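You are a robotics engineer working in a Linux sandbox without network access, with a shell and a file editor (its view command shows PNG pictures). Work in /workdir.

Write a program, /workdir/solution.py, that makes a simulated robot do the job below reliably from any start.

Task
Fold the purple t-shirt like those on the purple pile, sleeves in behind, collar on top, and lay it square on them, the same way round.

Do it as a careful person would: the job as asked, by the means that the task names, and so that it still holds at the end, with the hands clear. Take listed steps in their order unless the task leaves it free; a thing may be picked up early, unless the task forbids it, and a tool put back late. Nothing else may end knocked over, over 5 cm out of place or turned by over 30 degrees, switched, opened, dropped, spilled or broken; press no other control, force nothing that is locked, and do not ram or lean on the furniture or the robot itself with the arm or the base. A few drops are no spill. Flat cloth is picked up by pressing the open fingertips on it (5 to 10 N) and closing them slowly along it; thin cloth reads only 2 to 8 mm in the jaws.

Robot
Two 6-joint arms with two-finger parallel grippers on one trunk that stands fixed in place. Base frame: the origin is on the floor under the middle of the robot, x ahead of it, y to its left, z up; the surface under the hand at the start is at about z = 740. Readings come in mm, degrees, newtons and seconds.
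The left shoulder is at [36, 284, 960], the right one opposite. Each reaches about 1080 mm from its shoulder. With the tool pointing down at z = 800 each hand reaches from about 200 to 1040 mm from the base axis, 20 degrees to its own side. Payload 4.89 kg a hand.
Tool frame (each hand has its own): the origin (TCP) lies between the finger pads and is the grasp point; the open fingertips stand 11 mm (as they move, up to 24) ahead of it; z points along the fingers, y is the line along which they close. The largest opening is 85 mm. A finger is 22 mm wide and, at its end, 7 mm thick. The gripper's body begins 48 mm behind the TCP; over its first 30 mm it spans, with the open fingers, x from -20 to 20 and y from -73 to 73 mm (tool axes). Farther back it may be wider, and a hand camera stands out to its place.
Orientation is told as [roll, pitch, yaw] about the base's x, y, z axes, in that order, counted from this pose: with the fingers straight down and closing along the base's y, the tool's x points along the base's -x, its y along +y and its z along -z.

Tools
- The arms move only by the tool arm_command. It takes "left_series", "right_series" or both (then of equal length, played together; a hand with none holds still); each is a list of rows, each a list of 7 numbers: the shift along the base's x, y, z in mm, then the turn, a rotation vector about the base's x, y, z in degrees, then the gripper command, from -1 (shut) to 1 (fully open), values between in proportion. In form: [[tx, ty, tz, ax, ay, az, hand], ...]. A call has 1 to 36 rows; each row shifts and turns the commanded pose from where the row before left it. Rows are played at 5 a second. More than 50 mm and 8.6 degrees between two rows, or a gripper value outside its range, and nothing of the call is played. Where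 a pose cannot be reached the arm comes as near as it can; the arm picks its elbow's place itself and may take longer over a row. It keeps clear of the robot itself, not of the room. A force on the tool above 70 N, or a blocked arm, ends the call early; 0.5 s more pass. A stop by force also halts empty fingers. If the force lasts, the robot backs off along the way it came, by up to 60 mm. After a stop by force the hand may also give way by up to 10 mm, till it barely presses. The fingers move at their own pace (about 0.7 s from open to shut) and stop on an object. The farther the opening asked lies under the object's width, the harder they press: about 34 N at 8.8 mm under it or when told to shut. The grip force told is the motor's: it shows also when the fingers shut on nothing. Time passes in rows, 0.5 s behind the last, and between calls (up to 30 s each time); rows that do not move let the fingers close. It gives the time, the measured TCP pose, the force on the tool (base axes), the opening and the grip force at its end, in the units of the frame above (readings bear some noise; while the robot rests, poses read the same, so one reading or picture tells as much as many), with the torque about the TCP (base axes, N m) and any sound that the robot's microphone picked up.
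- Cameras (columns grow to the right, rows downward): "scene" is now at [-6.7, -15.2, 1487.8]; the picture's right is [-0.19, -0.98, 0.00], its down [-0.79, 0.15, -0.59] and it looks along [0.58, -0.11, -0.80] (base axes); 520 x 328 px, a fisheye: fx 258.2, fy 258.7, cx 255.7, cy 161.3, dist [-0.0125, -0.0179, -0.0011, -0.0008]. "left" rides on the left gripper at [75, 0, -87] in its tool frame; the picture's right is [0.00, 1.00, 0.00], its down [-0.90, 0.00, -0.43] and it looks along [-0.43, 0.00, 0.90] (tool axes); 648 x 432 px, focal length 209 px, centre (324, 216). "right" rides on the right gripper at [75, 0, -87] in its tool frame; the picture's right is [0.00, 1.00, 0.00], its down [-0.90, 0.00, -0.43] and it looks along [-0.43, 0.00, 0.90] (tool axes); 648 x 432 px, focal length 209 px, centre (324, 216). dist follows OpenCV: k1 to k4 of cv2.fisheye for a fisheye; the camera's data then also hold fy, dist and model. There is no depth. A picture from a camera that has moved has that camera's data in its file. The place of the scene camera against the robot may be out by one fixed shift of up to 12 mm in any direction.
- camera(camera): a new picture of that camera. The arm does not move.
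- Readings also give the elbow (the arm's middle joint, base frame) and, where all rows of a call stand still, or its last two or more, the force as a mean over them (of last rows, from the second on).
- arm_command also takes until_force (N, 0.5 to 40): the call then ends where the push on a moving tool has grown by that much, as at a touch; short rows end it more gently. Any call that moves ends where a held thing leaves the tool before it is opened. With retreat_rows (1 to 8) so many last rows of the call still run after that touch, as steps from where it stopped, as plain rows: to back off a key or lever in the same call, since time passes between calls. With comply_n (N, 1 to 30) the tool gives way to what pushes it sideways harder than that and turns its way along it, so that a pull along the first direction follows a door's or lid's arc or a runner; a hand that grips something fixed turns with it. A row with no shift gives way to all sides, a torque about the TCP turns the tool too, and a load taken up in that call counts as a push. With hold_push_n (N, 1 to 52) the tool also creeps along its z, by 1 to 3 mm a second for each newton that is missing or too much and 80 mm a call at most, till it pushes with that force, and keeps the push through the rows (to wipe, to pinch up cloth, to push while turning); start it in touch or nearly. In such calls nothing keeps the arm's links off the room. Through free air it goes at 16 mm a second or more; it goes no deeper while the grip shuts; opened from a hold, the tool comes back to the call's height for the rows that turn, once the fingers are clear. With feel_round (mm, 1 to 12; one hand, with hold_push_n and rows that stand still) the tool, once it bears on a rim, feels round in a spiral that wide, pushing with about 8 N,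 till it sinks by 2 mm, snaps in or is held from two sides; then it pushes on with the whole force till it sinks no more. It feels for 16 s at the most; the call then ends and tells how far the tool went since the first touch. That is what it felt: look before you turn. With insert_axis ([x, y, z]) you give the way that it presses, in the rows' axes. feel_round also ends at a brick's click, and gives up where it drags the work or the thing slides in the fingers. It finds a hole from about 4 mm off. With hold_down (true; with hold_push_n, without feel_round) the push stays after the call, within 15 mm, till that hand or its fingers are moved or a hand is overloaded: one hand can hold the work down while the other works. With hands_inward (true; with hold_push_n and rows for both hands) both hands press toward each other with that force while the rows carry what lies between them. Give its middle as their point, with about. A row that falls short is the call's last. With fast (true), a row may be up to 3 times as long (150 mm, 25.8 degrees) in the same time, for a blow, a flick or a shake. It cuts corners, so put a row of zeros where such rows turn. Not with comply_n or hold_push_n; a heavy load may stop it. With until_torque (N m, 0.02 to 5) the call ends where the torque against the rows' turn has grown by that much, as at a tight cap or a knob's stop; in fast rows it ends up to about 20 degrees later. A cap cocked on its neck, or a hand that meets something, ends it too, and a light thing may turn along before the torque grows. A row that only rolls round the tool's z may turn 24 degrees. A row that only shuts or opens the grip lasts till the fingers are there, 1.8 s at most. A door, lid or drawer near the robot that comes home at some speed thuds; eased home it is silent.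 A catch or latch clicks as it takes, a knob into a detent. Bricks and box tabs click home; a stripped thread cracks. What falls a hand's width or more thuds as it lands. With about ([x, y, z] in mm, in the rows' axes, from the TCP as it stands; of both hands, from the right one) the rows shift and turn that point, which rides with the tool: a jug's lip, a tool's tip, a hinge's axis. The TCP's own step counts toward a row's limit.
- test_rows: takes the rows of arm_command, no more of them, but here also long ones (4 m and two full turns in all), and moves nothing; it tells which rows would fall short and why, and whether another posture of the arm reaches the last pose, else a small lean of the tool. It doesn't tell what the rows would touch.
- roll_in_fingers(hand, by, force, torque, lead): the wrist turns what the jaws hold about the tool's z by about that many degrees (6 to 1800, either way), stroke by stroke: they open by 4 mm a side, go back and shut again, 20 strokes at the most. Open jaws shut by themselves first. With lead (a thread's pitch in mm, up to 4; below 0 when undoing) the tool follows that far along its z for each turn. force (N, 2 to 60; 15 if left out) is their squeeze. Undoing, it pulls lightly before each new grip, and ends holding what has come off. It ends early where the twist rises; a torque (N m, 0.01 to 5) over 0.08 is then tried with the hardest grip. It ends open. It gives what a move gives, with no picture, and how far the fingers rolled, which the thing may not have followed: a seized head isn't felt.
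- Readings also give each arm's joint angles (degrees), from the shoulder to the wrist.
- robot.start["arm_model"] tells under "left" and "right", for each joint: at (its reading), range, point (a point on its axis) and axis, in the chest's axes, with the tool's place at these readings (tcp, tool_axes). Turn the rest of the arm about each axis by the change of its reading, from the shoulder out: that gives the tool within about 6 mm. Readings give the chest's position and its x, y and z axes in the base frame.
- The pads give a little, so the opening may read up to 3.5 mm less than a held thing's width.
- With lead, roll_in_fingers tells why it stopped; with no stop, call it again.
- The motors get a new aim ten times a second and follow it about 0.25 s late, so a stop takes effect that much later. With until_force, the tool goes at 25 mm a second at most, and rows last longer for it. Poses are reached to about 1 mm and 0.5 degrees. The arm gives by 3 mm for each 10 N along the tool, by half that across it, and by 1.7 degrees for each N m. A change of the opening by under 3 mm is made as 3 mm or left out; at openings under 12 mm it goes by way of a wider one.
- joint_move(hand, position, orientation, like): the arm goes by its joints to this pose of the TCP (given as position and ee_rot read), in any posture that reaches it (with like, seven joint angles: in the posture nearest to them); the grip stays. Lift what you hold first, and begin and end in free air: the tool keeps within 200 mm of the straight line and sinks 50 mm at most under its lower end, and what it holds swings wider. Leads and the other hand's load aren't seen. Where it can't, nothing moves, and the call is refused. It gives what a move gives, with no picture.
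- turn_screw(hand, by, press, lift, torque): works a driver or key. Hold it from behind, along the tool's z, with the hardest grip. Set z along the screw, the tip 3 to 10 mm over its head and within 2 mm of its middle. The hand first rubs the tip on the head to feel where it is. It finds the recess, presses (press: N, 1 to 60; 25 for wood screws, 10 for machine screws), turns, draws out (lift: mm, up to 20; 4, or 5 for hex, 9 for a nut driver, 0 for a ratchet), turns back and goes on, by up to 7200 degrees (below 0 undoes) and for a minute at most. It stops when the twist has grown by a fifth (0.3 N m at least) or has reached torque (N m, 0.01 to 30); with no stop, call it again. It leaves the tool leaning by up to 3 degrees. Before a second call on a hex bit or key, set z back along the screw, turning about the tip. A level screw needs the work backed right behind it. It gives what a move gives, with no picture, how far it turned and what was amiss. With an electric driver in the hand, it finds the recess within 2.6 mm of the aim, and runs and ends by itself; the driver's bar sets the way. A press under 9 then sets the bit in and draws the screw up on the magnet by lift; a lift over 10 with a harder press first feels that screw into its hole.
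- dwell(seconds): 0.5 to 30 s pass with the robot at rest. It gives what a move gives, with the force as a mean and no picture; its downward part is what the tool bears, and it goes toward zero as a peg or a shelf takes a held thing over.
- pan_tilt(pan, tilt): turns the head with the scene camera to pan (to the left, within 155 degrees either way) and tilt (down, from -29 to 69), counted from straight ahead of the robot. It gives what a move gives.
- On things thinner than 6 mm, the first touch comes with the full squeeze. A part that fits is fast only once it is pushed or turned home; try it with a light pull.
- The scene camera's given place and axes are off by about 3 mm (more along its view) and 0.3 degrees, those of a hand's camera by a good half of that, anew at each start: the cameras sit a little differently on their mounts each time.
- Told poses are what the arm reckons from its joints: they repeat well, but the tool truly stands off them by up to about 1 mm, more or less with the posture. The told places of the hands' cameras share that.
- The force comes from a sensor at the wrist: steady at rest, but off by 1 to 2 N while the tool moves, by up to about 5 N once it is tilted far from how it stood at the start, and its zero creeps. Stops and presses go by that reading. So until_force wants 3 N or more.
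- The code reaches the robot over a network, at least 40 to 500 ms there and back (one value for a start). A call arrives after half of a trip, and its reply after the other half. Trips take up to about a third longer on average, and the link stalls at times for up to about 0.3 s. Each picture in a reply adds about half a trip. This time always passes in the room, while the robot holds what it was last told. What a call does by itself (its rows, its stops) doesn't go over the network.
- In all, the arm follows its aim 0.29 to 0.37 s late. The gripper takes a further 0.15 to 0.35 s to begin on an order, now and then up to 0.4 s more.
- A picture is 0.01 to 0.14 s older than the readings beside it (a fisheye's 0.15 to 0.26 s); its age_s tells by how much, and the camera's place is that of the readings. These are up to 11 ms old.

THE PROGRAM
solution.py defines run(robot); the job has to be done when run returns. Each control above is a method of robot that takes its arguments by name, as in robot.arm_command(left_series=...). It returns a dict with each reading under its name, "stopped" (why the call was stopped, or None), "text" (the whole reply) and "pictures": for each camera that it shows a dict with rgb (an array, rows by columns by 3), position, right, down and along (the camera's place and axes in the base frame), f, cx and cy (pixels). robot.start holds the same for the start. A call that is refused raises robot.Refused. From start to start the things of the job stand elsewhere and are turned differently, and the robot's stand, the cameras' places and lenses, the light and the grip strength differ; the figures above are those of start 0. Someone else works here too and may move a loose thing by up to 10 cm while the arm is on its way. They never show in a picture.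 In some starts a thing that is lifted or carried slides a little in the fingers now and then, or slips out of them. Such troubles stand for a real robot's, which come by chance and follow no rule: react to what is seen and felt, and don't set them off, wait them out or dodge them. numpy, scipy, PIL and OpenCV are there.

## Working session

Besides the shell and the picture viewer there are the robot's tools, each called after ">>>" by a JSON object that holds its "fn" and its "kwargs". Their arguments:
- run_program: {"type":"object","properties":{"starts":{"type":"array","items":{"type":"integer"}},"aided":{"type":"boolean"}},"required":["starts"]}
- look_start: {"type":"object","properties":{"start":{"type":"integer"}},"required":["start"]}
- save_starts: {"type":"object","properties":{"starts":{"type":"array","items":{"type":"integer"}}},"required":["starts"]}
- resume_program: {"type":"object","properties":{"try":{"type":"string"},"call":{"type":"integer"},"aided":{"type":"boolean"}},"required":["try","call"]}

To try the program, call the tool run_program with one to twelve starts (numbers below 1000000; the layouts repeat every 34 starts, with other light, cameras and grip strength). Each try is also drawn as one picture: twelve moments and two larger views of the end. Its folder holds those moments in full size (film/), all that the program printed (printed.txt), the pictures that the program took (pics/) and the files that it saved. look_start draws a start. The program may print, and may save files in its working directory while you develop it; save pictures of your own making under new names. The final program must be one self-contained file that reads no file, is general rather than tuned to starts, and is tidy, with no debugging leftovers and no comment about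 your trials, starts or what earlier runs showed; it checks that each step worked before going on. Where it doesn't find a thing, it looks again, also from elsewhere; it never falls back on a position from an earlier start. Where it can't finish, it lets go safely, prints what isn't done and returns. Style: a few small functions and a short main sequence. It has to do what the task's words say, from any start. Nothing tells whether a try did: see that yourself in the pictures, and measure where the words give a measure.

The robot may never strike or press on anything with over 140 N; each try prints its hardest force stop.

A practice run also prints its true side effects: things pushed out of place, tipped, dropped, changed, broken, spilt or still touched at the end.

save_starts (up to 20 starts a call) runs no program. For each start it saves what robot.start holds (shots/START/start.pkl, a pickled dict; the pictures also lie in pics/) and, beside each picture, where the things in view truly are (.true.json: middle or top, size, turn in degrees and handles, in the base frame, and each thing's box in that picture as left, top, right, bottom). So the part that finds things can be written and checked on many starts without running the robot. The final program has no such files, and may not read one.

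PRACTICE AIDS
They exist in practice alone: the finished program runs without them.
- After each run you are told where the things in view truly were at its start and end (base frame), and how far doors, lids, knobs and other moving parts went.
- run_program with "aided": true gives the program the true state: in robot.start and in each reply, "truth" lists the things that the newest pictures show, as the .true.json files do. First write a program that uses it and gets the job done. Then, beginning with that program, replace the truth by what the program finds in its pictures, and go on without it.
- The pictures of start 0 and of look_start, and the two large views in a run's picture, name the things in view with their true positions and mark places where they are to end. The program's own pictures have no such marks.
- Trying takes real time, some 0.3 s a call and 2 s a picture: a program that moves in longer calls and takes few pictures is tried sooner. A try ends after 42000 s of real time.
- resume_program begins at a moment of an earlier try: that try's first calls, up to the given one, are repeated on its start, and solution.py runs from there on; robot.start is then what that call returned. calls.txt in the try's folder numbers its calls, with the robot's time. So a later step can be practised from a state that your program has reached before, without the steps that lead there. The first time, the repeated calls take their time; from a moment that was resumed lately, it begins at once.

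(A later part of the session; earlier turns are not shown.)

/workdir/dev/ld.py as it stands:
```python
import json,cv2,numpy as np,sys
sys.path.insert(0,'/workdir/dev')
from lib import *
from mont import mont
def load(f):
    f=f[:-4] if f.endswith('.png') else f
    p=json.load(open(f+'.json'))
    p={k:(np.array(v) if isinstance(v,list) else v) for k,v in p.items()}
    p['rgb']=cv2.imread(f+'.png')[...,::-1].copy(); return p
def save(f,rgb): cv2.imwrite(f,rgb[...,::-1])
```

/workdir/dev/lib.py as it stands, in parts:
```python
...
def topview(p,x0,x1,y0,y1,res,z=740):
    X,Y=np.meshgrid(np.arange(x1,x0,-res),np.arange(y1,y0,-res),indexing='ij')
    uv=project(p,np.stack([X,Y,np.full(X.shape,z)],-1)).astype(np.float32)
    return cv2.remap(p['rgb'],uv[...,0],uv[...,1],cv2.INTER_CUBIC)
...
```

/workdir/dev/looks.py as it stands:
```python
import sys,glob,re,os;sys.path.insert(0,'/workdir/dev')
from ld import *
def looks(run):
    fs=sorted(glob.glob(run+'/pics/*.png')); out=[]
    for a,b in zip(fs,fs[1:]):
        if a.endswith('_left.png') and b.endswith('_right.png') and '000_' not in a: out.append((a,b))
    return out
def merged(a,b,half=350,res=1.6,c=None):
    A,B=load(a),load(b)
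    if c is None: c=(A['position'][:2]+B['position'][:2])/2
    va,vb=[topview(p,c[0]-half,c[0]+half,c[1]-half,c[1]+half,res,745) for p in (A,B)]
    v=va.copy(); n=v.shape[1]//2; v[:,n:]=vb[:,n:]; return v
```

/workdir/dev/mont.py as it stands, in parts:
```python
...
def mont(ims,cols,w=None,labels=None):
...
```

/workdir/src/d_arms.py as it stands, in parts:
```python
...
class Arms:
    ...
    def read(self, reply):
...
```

>>> {"fn": "run_program", "kwargs": {"starts": [0,2,4,5,8,9,10,11,15,27,30,33], "aided": true}}

```text
start 0: the program ran to its end; ended at 132 s after 57 calls; force stops 0; side effects: none; picture: runs/008_start0/film.png
truly, at the start (base frame, mm): purple t-shirt middle [530.0, -15.0, 766.0], its own corners (two of the hem, then the upper outer ends) [[435.0, 20.0, 742.0], [568.0, -80.0, 742.0], [583.0, -57.0, 756.0], [497.0, 57.0, 741.0]], the middle of its top edge [645.0, -64.0, 748.0], 20% lying open; folded purple t-shirt middle [500.0, -315.0, 771.0], turned -76.0 degrees; folded purple t-shirt middle [511.0, -302.0, 750.0], turned -78.0 degrees
truly, at the end (base frame, mm): purple t-shirt middle [456.0, 110.0, 749.0], its own corners (two of the hem, then the upper outer ends) [[462.0, 413.0, 749.0], [670.0, 224.0, 742.0], [492.0, -123.0, 747.0], [518.0, 45.0, 749.0]], the middle of its top edge [388.0, -65.0, 754.0], 56% lying open
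Not done: the shirt could not be folded

start 2: the program ran to its end; ended at 155 s after 70 calls; force stops 0; side effects: none; picture: runs/008_start2/film.png
truly, at the start (base frame, mm): purple t-shirt middle [455.0, 121.0, 766.0], its own corners (two of the hem, then the upper outer ends) [[360.0, 154.0, 742.0], [494.0, 56.0, 742.0], [509.0, 80.0, 756.0], [421.0, 192.0, 741.0]], the middle of its top edge [571.0, 74.0, 748.0], 20% lying open; folded purple t-shirt middle [473.0, -192.0, 771.0], turned -86.0 degrees; folded purple t-shirt middle [484.0, -185.0, 750.0], turned -88.0 degrees
truly, at the end (base frame, mm): purple t-shirt middle [463.0, -190.0, 794.0], its own corners (two of the hem, then the upper outer ends) [[558.0, -92.0, 788.0], [534.0, -299.0, 777.0], [541.0, -212.0, 788.0], [527.0, -161.0, 794.0]], the middle of its top edge [597.0, -181.0, 781.0], 33% lying open

start 4: the program ran to its end; ended at 147 s after 69 calls; force stops 0; side effects: none; picture: runs/008_start4/film.png
truly, at the start (base frame, mm): purple t-shirt middle [476.0, 45.0, 766.0], its own corners (two of the hem, then the upper outer ends) [[382.0, 81.0, 742.0], [513.0, -21.0, 742.0], [529.0, 2.0, 756.0], [444.0, 116.0, 741.0]], the middle of its top edge [590.0, -6.0, 748.0], 20% lying open; folded purple t-shirt middle [482.0, -256.0, 771.0], turned -71.0 degrees; folded purple t-shirt middle [491.0, -243.0, 750.0], turned -74.0 degrees
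truly, at the end (base frame, mm): purple t-shirt middle [502.0, -249.0, 790.0], its own corners (two of the hem, then the upper outer ends) [[594.0, -125.0, 742.0], [621.0, -349.0, 743.0], [482.0, -375.0, 784.0], [385.0, -161.0, 758.0]], the middle of its top edge [563.0, -227.0, 790.0], 32% lying open

start 5: the program ran to its end; ended at 162 s after 70 calls; force stops 0; side effects: none; picture: runs/008_start5/film.png
truly, at the start (base frame, mm): purple t-shirt middle [498.0, 50.0, 766.0], its own corners (two of the hem, then the upper outer ends) [[411.0, 100.0, 742.0], [525.0, -21.0, 742.0], [544.0, -1.0, 756.0], [478.0, 125.0, 741.0]], the middle of its top edge [603.0, -18.0, 748.0], 20% lying open; folded purple t-shirt middle [550.0, -241.0, 771.0], turned -91.0 degrees; folded purple t-shirt middle [559.0, -239.0, 750.0], turned -94.0 degrees
truly, at the end (base frame, mm): purple t-shirt middle [549.0, -230.0, 794.0], its own corners (two of the hem, then the upper outer ends) [[648.0, -191.0, 795.0], [619.0, -356.0, 794.0], [618.0, -220.0, 810.0], [620.0, -220.0, 788.0]], the middle of its top edge [664.0, -212.0, 784.0], 30% lying open

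start 8: the program ran to its end; ended at 178 s after 81 calls; force stops 0; side effects: none; picture: runs/008_start8/film.png
truly, at the start (base frame, mm): purple t-shirt middle [492.0, 39.0, 766.0], its own corners (two of the hem, then the upper outer ends) [[402.0, 85.0, 742.0], [522.0, -30.0, 742.0], [540.0, -9.0, 756.0], [468.0, 114.0, 741.0]], the middle of its top edge [600.0, -23.0, 748.0], 20% lying open; folded purple t-shirt middle [490.0, -215.0, 771.0], turned -81.0 degrees; folded purple t-shirt middle [501.0, -203.0, 750.0], turned -83.0 degrees
truly, at the end (base frame, mm): purple t-shirt middle [484.0, -216.0, 795.0], its own corners (two of the hem, then the upper outer ends) [[557.0, -146.0, 792.0], [570.0, -317.0, 766.0], [543.0, -213.0, 787.0], [532.0, -176.0, 798.0]], the middle of its top edge [609.0, -202.0, 783.0], 31% lying open

start 9: the program ran to its end; ended at 132 s after 61 calls; force stops 0; side effects: none; picture: runs/008_start9/film.png
truly, at the start (base frame, mm): purple t-shirt middle [464.0, 122.0, 766.0], its own corners (two of the hem, then the upper outer ends) [[369.0, 157.0, 742.0], [502.0, 57.0, 742.0], [517.0, 80.0, 756.0], [431.0, 194.0, 741.0]], the middle of its top edge [579.0, 74.0, 748.0], 20% lying open; folded purple t-shirt middle [548.0, -153.0, 771.0], turned -75.0 degrees; folded purple t-shirt middle [558.0, -140.0, 750.0], turned -77.0 degrees
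truly, at the end (base frame, mm): purple t-shirt middle [415.0, 341.0, 749.0], its own corners (two of the hem, then the upper outer ends) [[458.0, 625.0, 742.0], [506.0, 487.0, 746.0], [437.0, 139.0, 743.0], [558.0, 282.0, 756.0]], the middle of its top edge [327.0, 159.0, 759.0], 53% lying open
Not done: the shirt could not be folded

start 10: the program ran to its end; ended at 150 s after 70 calls; force stops 0; side effects: none; picture: runs/008_start10/film.png
truly, at the start (base frame, mm): purple t-shirt middle [480.0, 88.0, 766.0], its own corners (two of the hem, then the upper outer ends) [[419.0, 168.0, 742.0], [477.0, 12.0, 742.0], [502.0, 24.0, 756.0], [491.0, 165.0, 741.0]], the middle of its top edge [551.0, -15.0, 748.0], 20% lying open; folded purple t-shirt middle [448.0, -210.0, 771.0], turned -74.0 degrees; folded purple t-shirt middle [458.0, -197.0, 750.0], turned -76.0 degrees
truly, at the end (base frame, mm): purple t-shirt middle [446.0, -208.0, 798.0], its own corners (two of the hem, then the upper outer ends) [[471.0, -96.0, 783.0], [546.0, -261.0, 786.0], [496.0, -184.0, 788.0], [514.0, -128.0, 799.0]], the middle of its top edge [570.0, -234.0, 783.0], 30% lying open

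start 11: the program ran to its end; ended at 123 s after 58 calls; force stops 0; side effects: none; picture: runs/008_start11/film.png
truly, at the start (base frame, mm): purple t-shirt middle [553.0, 52.0, 766.0], its own corners (two of the hem, then the upper outer ends) [[459.0, 88.0, 742.0], [590.0, -14.0, 742.0], [606.0, 9.0, 756.0], [521.0, 124.0, 741.0]], the middle of its top edge [667.0, 2.0, 748.0], 20% lying open; folded purple t-shirt middle [498.0, -263.0, 771.0], turned -79.0 degrees; folded purple t-shirt middle [509.0, -250.0, 750.0], turned -82.0 degrees
truly, at the end (base frame, mm): purple t-shirt middle [485.0, -256.0, 796.0], its own corners (two of the hem, then the upper outer ends) [[568.0, -184.0, 790.0], [561.0, -329.0, 783.0], [572.0, -254.0, 784.0], [543.0, -257.0, 793.0]], the middle of its top edge [607.0, -223.0, 783.0], 30% lying open

start 15: the program ran to its end; ended at 148 s after 70 calls; force stops 0; side effects: none; picture: runs/008_start15/film.png
truly, at the start (base frame, mm): purple t-shirt middle [626.0, 40.0, 766.0], its own corners (two of the hem, then the upper outer ends) [[530.0, 70.0, 742.0], [668.0, -23.0, 742.0], [681.0, 1.0, 756.0], [590.0, 109.0, 741.0]], the middle of its top edge [743.0, -3.0, 748.0], 20% lying open; folded purple t-shirt middle [505.0, -250.0, 771.0], turned -86.0 degrees; folded purple t-shirt middle [516.0, -243.0, 750.0], turned -89.0 degrees
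truly, at the end (base frame, mm): purple t-shirt middle [686.0, 2.0, 751.0], its own corners (two of the hem, then the upper outer ends) [[601.0, 248.0, 742.0], [536.0, 176.0, 741.0], [772.0, -85.0, 741.0], [761.0, -74.0, 751.0]], the middle of its top edge [804.0, -163.0, 761.0], 45% lying open; folded purple t-shirt middle [505.0, -250.0, 771.0], turned -86.0 degrees; folded purple t-shirt middle [516.0, -243.0, 750.0], turned -89.0 degrees
Not done: the shirt could not be folded

start 27: the program ran to its end; ended at 150 s after 70 calls; force stops 0; side effects: none; picture: runs/008_start27/film.png
truly, at the start (base frame, mm): purple t-shirt middle [491.0, 140.0, 766.0], its own corners (two of the hem, then the upper outer ends) [[411.0, 201.0, 742.0], [508.0, 66.0, 742.0], [530.0, 84.0, 756.0], [481.0, 217.0, 741.0]], the middle of its top edge [586.0, 59.0, 748.0], 20% lying open; folded purple t-shirt middle [573.0, -173.0, 771.0], turned -96.0 degrees; folded purple t-shirt middle [582.0, -176.0, 750.0], turned -99.0 degrees
truly, at the end (base frame, mm): purple t-shirt middle [571.0, -181.0, 798.0], its own corners (two of the hem, then the upper outer ends) [[679.0, -96.0, 798.0], [653.0, -252.0, 787.0], [630.0, -166.0, 788.0], [669.0, -152.0, 802.0]], the middle of its top edge [680.0, -234.0, 783.0], 28% lying open

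start 30: the program ran to its end; ended at 142 s after 71 calls; force stops 0; side effects: none; picture: runs/008_start30/film.png
truly, at the start (base frame, mm): purple t-shirt middle [396.0, 16.0, 766.0], its own corners (two of the hem, then the upper outer ends) [[326.0, 88.0, 742.0], [403.0, -59.0, 742.0], [427.0, -45.0, 756.0], [397.0, 94.0, 741.0]], the middle of its top edge [479.0, -77.0, 748.0], 20% lying open; folded purple t-shirt middle [499.0, -325.0, 771.0], turned -83.0 degrees; folded purple t-shirt middle [511.0, -315.0, 750.0], turned -85.0 degrees
truly, at the end (base frame, mm): purple t-shirt middle [527.0, 266.0, 751.0], its own corners (two of the hem, then the upper outer ends) [[409.0, 76.0, 742.0], [403.0, 69.0, 742.0], [568.0, 386.0, 755.0], [613.0, 339.0, 741.0]], the middle of its top edge [634.0, 415.0, 742.0], 47% lying open
Not done: the shirt could not be folded

start 33: the program ran to its end; ended at 152 s after 70 calls; force stops 0; side effects: none; picture: runs/008_start33/film.png
truly, at the start (base frame, mm): purple t-shirt middle [602.0, 49.0, 766.0], its own corners (two of the hem, then the upper outer ends) [[502.0, 57.0, 742.0], [657.0, -3.0, 742.0], [666.0, 23.0, 756.0], [552.0, 109.0, 741.0]], the middle of its top edge [726.0, 34.0, 748.0], 20% lying open; folded purple t-shirt middle [536.0, -251.0, 771.0], turned -86.0 degrees; folded purple t-shirt middle [548.0, -244.0, 750.0], turned -88.0 degrees
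truly, at the end (base frame, mm): purple t-shirt middle [540.0, -259.0, 800.0], its own corners (two of the hem, then the upper outer ends) [[636.0, -202.0, 783.0], [596.0, -332.0, 783.0], [490.0, -319.0, 803.0], [523.0, -157.0, 791.0]], the middle of its top edge [617.0, -221.0, 815.0], 24% lying open
```

```bash
cd /workdir; cat > dev/seq.py <<'E'
import sys,re;sys.path[:0]=['/workdir/dev','/workdir/mock']
from looks import *
def top(p,c,half,res,z): return topview(p,c[0]-half,c[0]+half,c[1]-half,c[1]+half,res,z)[...,::-1].copy()
def pile_of(run):
    m=re.findall(r'== pile Box\(centre=array\(\[\s*([-\d.]+)\s*,\s*([-\d.]+)\s*\]\), heading=(?:np.float64\()?([-\d.]+)',open(run+'/log.txt').read())
    return tuple(map(float,m[-1])) if m else None
if __name__=='__main__':
    b=sys.argv[1]; runs=['runs/%s_start%s'%(b,s) for s in sys.argv[2:]] or sorted(glob.glob('runs/%s_start*'%b),key=lambda r:int(r.split('start')[1])); ims=[];lab=[];N=7
    for r in runs:
        L=looks(r)[1:]; row=[merged(a,b,340,2.4)[...,::-1] for a,b in L]; l=[r.split('start')[1]+' '+a[-12:-9] for a,b in L]
        P=pile_of(r)
        if P: row.append(top(load(sorted(glob.glob(r+'/pics/*right.png'))[-1]),P,190,380/283,795)); l.append('end')
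        row=row[-N:]; l=l[-N:]; ims+=row+[np.zeros((9,9,3),np.uint8)]*(N-len(row)); lab+=l+['']*(N-len(l))
    cv2.imwrite('/tmp/m.png',mont(ims,N,None,lab))
E
rm -f /tmp/m.png; python3 dev/seq.py 008 0 2 4 5 8 9; cp /tmp/m.png /tmp/m1.png; python3 dev/seq.py 008 10 11 15 27 30 33; cp /tmp/m.png /tmp/m2.png
```

```text
(no output)
```

View /tmp/m1.png

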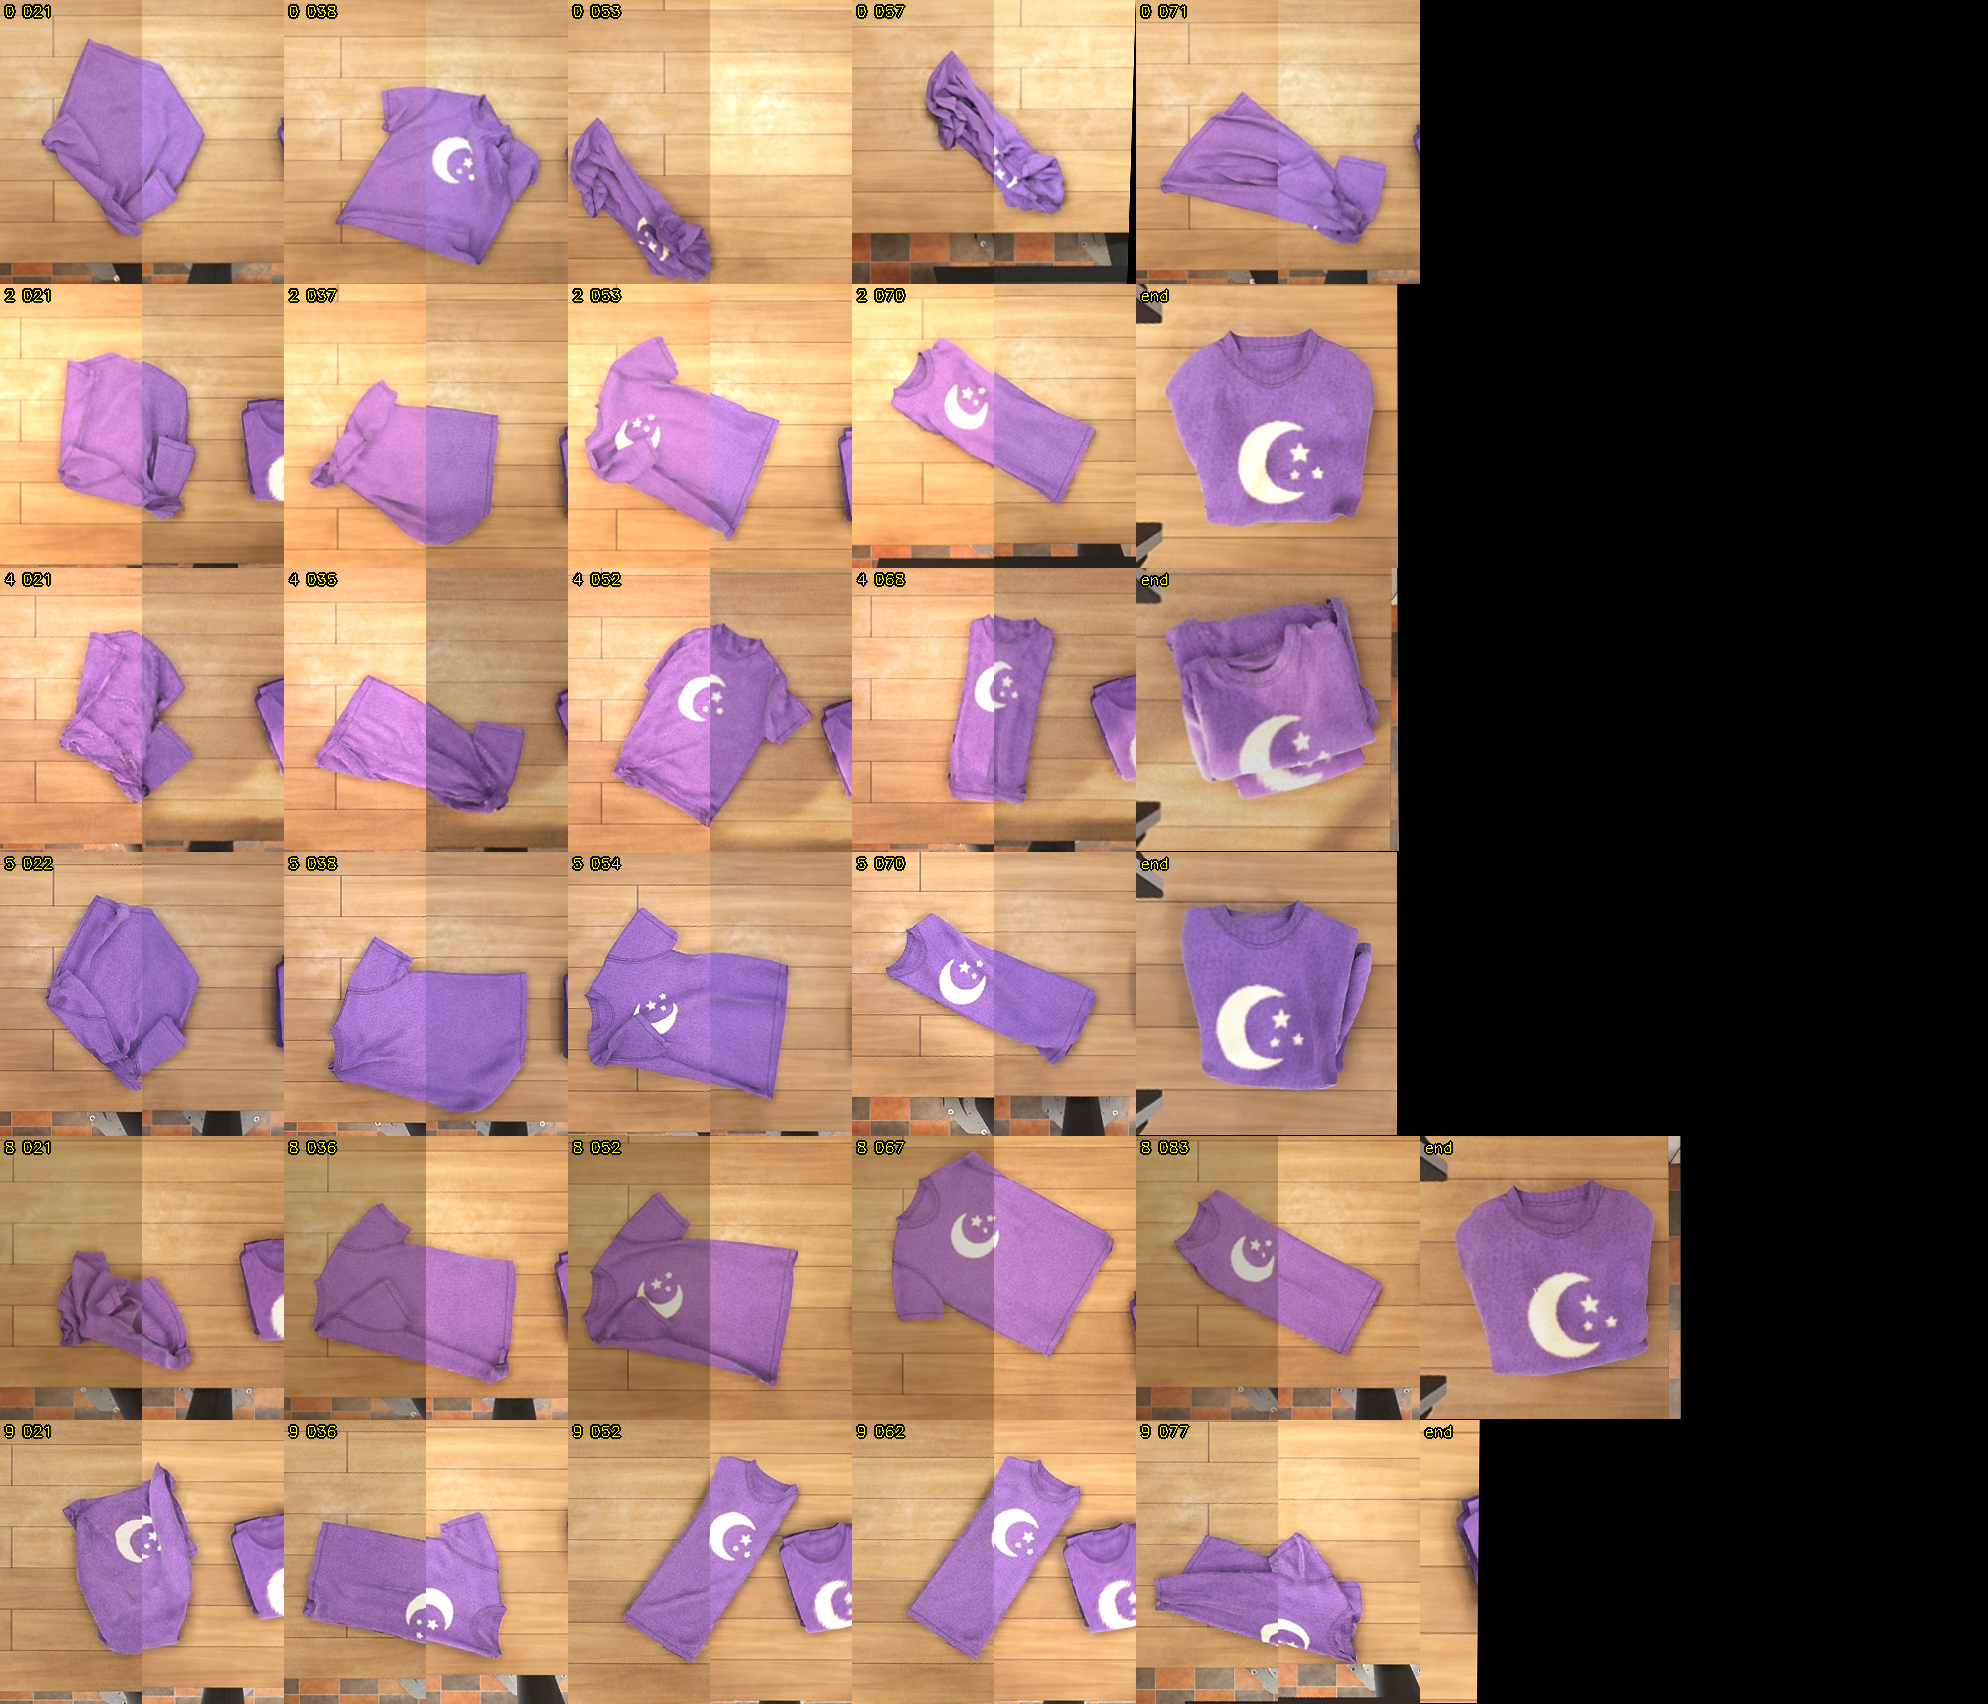

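View /tmp/m2.png

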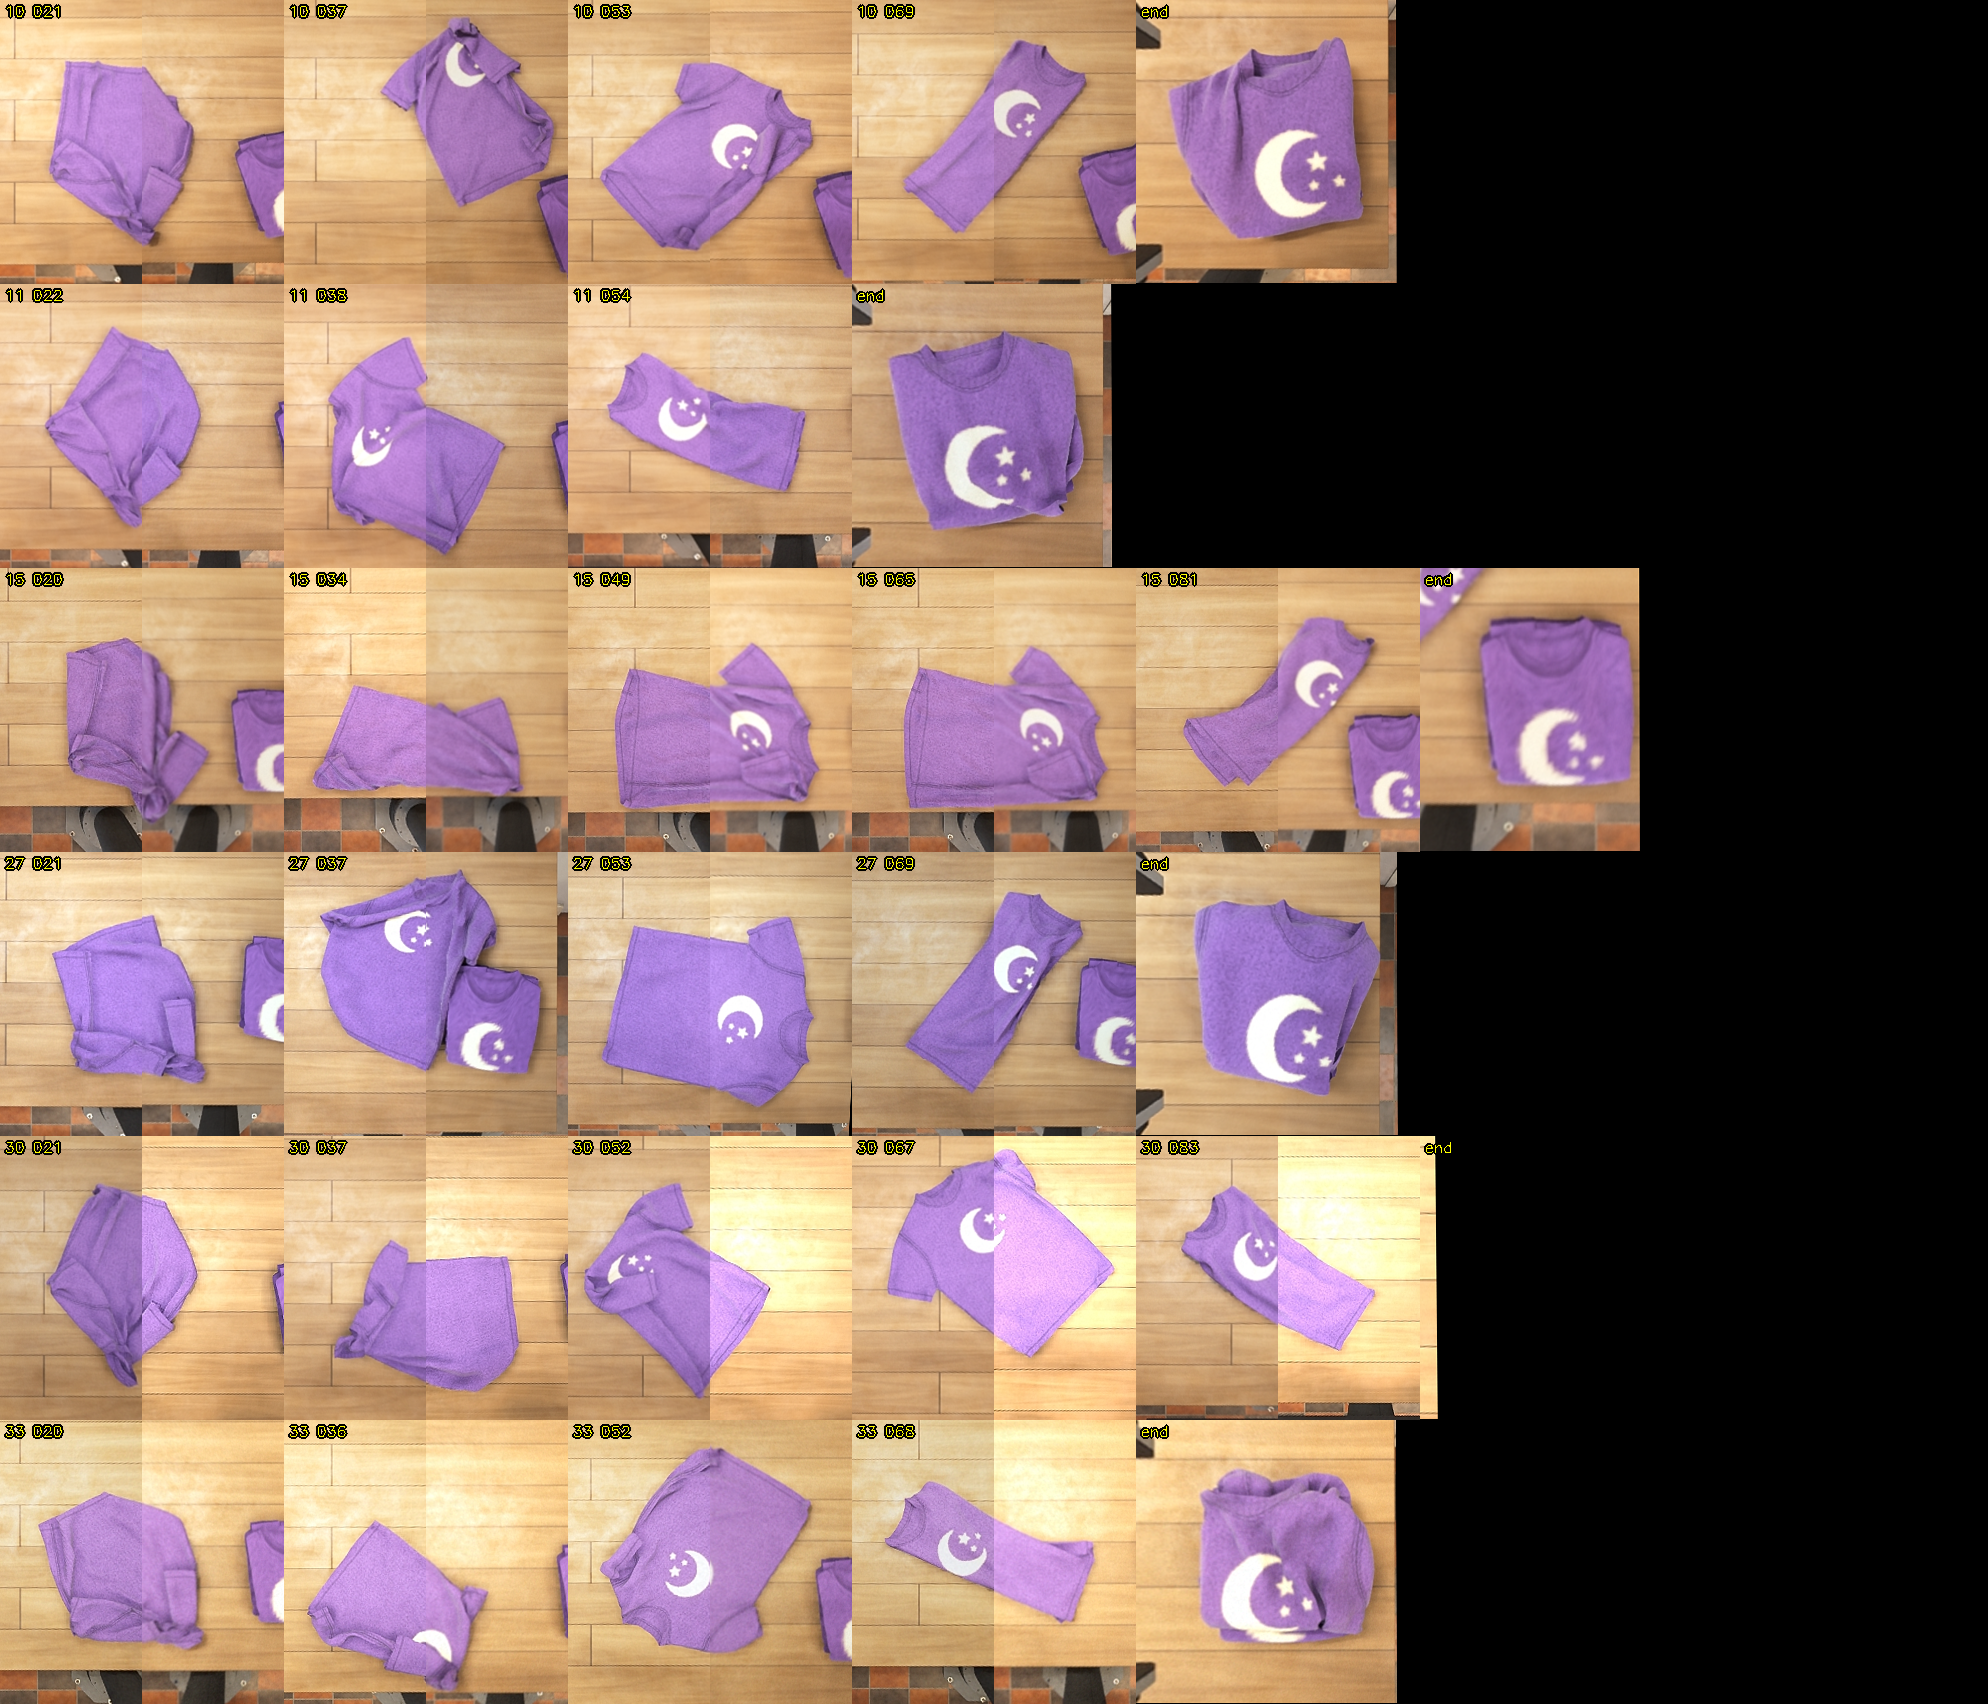

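```bash
cd /workdir; for s in 0 2 4 5 8 9 10 11 15 27 30 33; do echo "--- $s"; grep -A3 "== {" runs/008_start$s/log.txt | head -1; grep "== strip\|TROUBLE\|== pile\|== fold\|  ! " runs/008_start$s/log.txt | sed 's/np.float64//g; s/\(\.[0-9]\)[0-9]*/\1/g; s/Box(centre=array//' | cut -c1-170; grep "^#" runs/008_start$s/log.txt | tail -1 | cut -c1-40; done
```

```text
--- 0
== {'still': 3, 'cw': 36, 'rev': 205, 'ctilt': 1, 'half': 'mid', 'hw': 36, 'hpush': 7, 'htilt': 35, 'tries': 5, 'relax': [2, 4]}
     ! right hand out of reach, approached as far as the arm can: row 13 (row 13: the arm would meet the other arm; short by 6.0 mm and 1.0 degrees)
     ! left hand out of reach, approached as far as the arm can: row 1 (row 1: the arm would meet the other arm; short by 25.0 mm and 0.0 degrees)
     ! right hand out of reach, approached as far as the arm can: row 1 (row 1: the arm would meet the other arm; short by 25.0 mm and 0.0 degrees)
#57 camera right
--- 2
== {'still': 3, 'cw': 36, 'rev': 205, 'ctilt': 1, 'half': 'mid', 'hw': 50, 'hpush': 7, 'htilt': 35, 'tries': 5, 'relax': [2, 4]}
== fold 1.4 ([571.4, 222.4]), heading=(148.2), length=0, width=0) 158.2
== pile ([ 473.2, -196.3]), heading=(2.2), length=(213.3), width=(195.6))
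== strip ([497. , 276.9]), heading=(59.3), length=(460.1), width=(189.4)) 14.4 5450.0 [73.2 16.2]
#70 camera scene
--- 4
== {'still': 3, 'cw': 36, 'rev': 205, 'ctilt': 0.5, 'half': 'top', 'hw': 36, 'hpush': 10, 'htilt': 35, 'tries': 5, 'relax': [2, 4]}
== fold 0.7 ([498.,  -1.]), heading=(439.5), length=0, width=0) 419.5
== pile ([ 485.4, -258.4]), heading=(16.2), length=(212.5), width=(196.1))
== strip ([518.2,  91.5]), heading=(349.9), length=(435.6), width=(183.2)) 8.9 4581.2 [49.7 28.4]
#69 camera scene
--- 5
== {'still': 2, 'cw': 36, 'rev': 205, 'ctilt': 1, 'half': 'mid', 'hw': 50, 'hpush': 10, 'htilt': 35, 'tries': 5, 'relax': [2, 4]}
== fold 2.5 ([638., 174.]), heading=(154.8), length=0, width=0) 174.8
== pile ([ 550.1, -243.3]), heading=(356.4), length=(212.1), width=(195.2))
== strip ([560.1, 222. ]), heading=(63.1), length=(467.4), width=(176.5)) 14.5 5275.0 [71.4 31.7]
#70 camera scene
--- 8
== {'still': 2, 'cw': 28, 'rev': 205, 'ctilt': 1, 'half': 'mid', 'hw': 36, 'hpush': 7, 'htilt': 35, 'tries': 5, 'relax': [2, 4]}
== fold 1.8 ([602., 203.]), heading=(150.4), length=0, width=0) 150.4
== pile ([ 488.8, -218.8]), heading=(7.7), length=(212.4), width=(194.9))
== strip ([522.9, 257.4]), heading=(60.4), length=(473.2), width=(197.2)) 10.9 5418.7 [67.6  8.6]
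#81 camera scene
--- 9
== {'still': 2, 'cw': 28, 'rev': 205, 'ctilt': 1, 'half': 'top', 'hw': 50, 'hpush': 7, 'htilt': 35, 'tries': 5, 'relax': [2, 4]}
== fold 6.0 ([640., 226.]), heading=(239.0), length=0, width=0) 169.0
     ! right hand out of reach, approached as far as the arm can: row 23 (row 23: joint 3 at its end (1 is at the shoulder); short by 17.0 mm and 1.0 degrees)
     ! right hand out of reach, approached as far as the arm can: row 1 (row 1: joint 3 at its end (1 is at the shoulder); short by 12.0 mm and 0.0 degrees)
== pile ([ 550.7, -155.6]), heading=(13.2), length=(212.6), width=(195.1))
== strip ([598.9, 134.2]), heading=(327.4), length=(478.3), width=(187.6)) 16.2 5556.2 [69.6  0.2]
== TROUBLE a pinch missed the cloth
#61 camera right
--- 10
== {'still': 3, 'cw': 28, 'rev': 205, 'ctilt': 0.5, 'half': 'mid', 'hw': 36, 'hpush': 10, 'htilt': 10, 'tries': 5, 'relax': [2, 4]}
== fold 5.6 ([646., 197.]), heading=(229.6), length=0, width=0) 219.6
== pile ([ 446.4, -212.4]), heading=(14.4), length=(211.9), width=(194.6))
== strip ([592.5, 115.3]), heading=(320.7), length=(464.5), width=(175.2)) 18.9 5462.5 [73.3 11.6]
#70 camera scene
--- 11
== {'still': 3, 'cw': 28, 'rev': 205, 'ctilt': 1, 'half': 'mid', 'hw': 50, 'hpush': 10, 'htilt': 10, 'tries': 5, 'relax': [2, 4]}
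== fold 1.9 ([602., 168.]), heading=(160.0), length=0, width=0) 150.0
== pile ([ 497.5, -263.1]), heading=(8.3), length=(215.6), width=(197.7))
== strip ([508.3, 207.6]), heading=(68.1), length=(456.0), width=(186.6)) 17.5 4868.7 [65.8 24.5]
#58 camera scene
--- 15
== {'still': 3, 'cw': 36, 'rev': 205, 'ctilt': 1, 'half': 'top', 'hw': 36, 'hpush': 7, 'htilt': 10, 'tries': 5, 'relax': [2, 4]}
== fold 5.7 ([719.9,  98.5]), heading=(220.3), length=0, width=0) 180.3
== pile ([ 506.6, -250.7]), heading=(361.8), length=(212.9), width=(194.7))
== strip ([657.9,  21.9]), heading=(314.4), length=(466.3), width=(172.2)) 41.5 5537.5 [ 92.8 -14.2]
== TROUBLE a pinch missed the cloth
#70 arm_co  t=148.1 real=4737 l(854 -72 
--- 27
== {'still': 2, 'cw': 36, 'rev': 205, 'ctilt': 1, 'half': 'mid', 'hw': 50, 'hpush': 7, 'htilt': 10, 'tries': 5, 'relax': [2, 4]}
== fold 6.0 ([675., 220.]), heading=(237.9), length=0, width=0) 167.9
     ! right hand out of reach, approached as far as the arm can: row 23 (row 23: joint 3 at its end (1 is at the shoulder); short by 29.0 mm and 1.0 degrees)
== pile ([ 573.2, -175.4]), heading=(351.9), length=(213.6), width=(195.8))
== strip ([633.4, 128.4]), heading=(326.3), length=(470.2), width=(187.2)) 8.8 4706.2 [64.   0.6]
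#70 camera scene
--- 30
== {'still': 2, 'cw': 36, 'rev': 205, 'ctilt': 0.5, 'half': 'mid', 'hw': 36, 'hpush': 10, 'htilt': 10, 'tries': 5, 'relax': [2, 4]}
== fold 1.5 ([587.4, 173.7]), heading=(145.1), length=0, width=0) 135.1
== pile ([ 501. , -323.6]), heading=(5.3), length=(211.0), width=(194.1))
== strip ([510.6, 237.6]), heading=(54.0), length=(442.6), width=(187.8)) 20.4 4668.7 [66.3 10.7]
== TROUBLE a pinch missed the cloth
#71 arm_co  t=141.5 real=4646 l(444 287 
--- 33
== {'still': 2, 'cw': 36, 'rev': 205, 'ctilt': 1, 'half': 'top', 'hw': 50, 'hpush': 10, 'htilt': 10, 'tries': 5, 'relax': [2, 4]}
== fold 3.1 ([643.6, 179.1]), heading=(156.2), length=0, width=0) 236.2
== pile ([ 536.1, -253. ]), heading=(2.8), length=(214.5), width=(196.8))
== strip ([572.9, 224.6]), heading=(65.9), length=(466.5), width=(164.9)) 33.3 4600.0 [67.7 42.7]
#70 camera scene
```

```bash
cd /workdir; f(){ sed 's/np.float64//g; s/\(\.[0-9]\)[0-9]*/\1/g; s/Box(centre=array//' | cut -c1-230; }; for s in 0 9 15 30; do echo "--- $s"; grep -B7 -A1 "TROUBLE" runs/008_start$s/log.txt | grep -v "  P \|camera" | f; done
```

```text
--- 0
--- 9
== strip ([598.9, 134.2]), heading=(327.4), length=(478.3), width=(187.6)) 16.2 5556.2 [69.6  0.2]
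#43 arm_co  t=88.7 real=2065 l(826 87 775|0 -0 -123|F 0 0 0|o 50.4) r(738 -52 776|-0 -0 58|F 1 -0 1|o 49.9) 
#44 arm_co  t=95.0 real=2447 l(826 87 768|0 0 -122|F -1 1 7|o 2.3) r(738 -51 768|-0 -0 58|F -1 0 8|o 0.0) 
     T 435 291 742 | 391 238 742 | 748 132 741 | 738 65 745 N 785 -11 745 {'top_z': 766.0, 'lies_open': 0.5}
== TROUBLE a pinch missed the cloth
#45 arm_co  t=97.6 real=2699 l(826 87 769|0 0 -123|F 0 -0 0|o 34.5) r(738 -51 769|0 0 58|F 1 -0 1|o 34.0) 
--- 15
== strip ([657.9,  21.9]), heading=(314.4), length=(466.3), width=(172.2)) 41.5 5537.5 [ 92.8 -14.2]
#67 arm_co  t=141.9 real=4510 l(860 -73 780|0 -12 19|F 0 0 0|o 36.0) r(747 -187 776|-0 -0 44|F -1 -0 -0|o 36.4) 
     T 600 254 742 | 534 180 741 | 770 -86 741 | 759 -75 750 N 797 -168 762 {'top_z': 791.0, 'lies_open': 0.4}
#68 arm_co  t=144.8 real=4637 l(860 -73 767|0 -12 20|F 0 1 7|o 0.0) r(748 -187 766|-0 -0 44|F -2 -1 6|o 0.0) 
     T 601 248 742 | 536 176 741 | 773 -87 741 | 762 -77 751 N 803 -170 762 {'top_z': 790.0, 'lies_open': 0.4}
== TROUBLE a pinch missed the cloth
#69 arm_co  t=146.6 real=4704 l(860 -73 766|0 -12 20|F 1 -0 2|o 34.0) r(748 -187 766|-0 -0 44|F -0 -1 1|o 34.0) 
--- 30
== strip ([510.6, 237.6]), heading=(54.0), length=(442.6), width=(187.8)) 20.4 4668.7 [66.3 10.7]
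#68 arm_co  t=134.1 real=4296 l(444 286 777|-0 0 -36|F 0 0 1|o 35.6) r(577 189 777|0 -0 144|F 0 0 1|o 36.4) 
#69 arm_co  t=137.6 real=4483 l(445 286 766|-0 -1 -36|F 0 -0 10|o 2.8) r(577 189 765|0 -0 144|F -1 -2 9|o 0.0) 
     T 409 76 742 | 403 69 743 | 568 386 755 | 613 339 741 N 633 415 742 {'top_z': 777.0, 'lies_open': 0.4}
== TROUBLE a pinch missed the cloth
#70 arm_co  t=140.0 real=4604 l(445 286 767|-0 -0 -36|F 0 0 0|o 34.4) r(577 189 766|0 -0 144|F 0 -0 1|o 34.0) 
```

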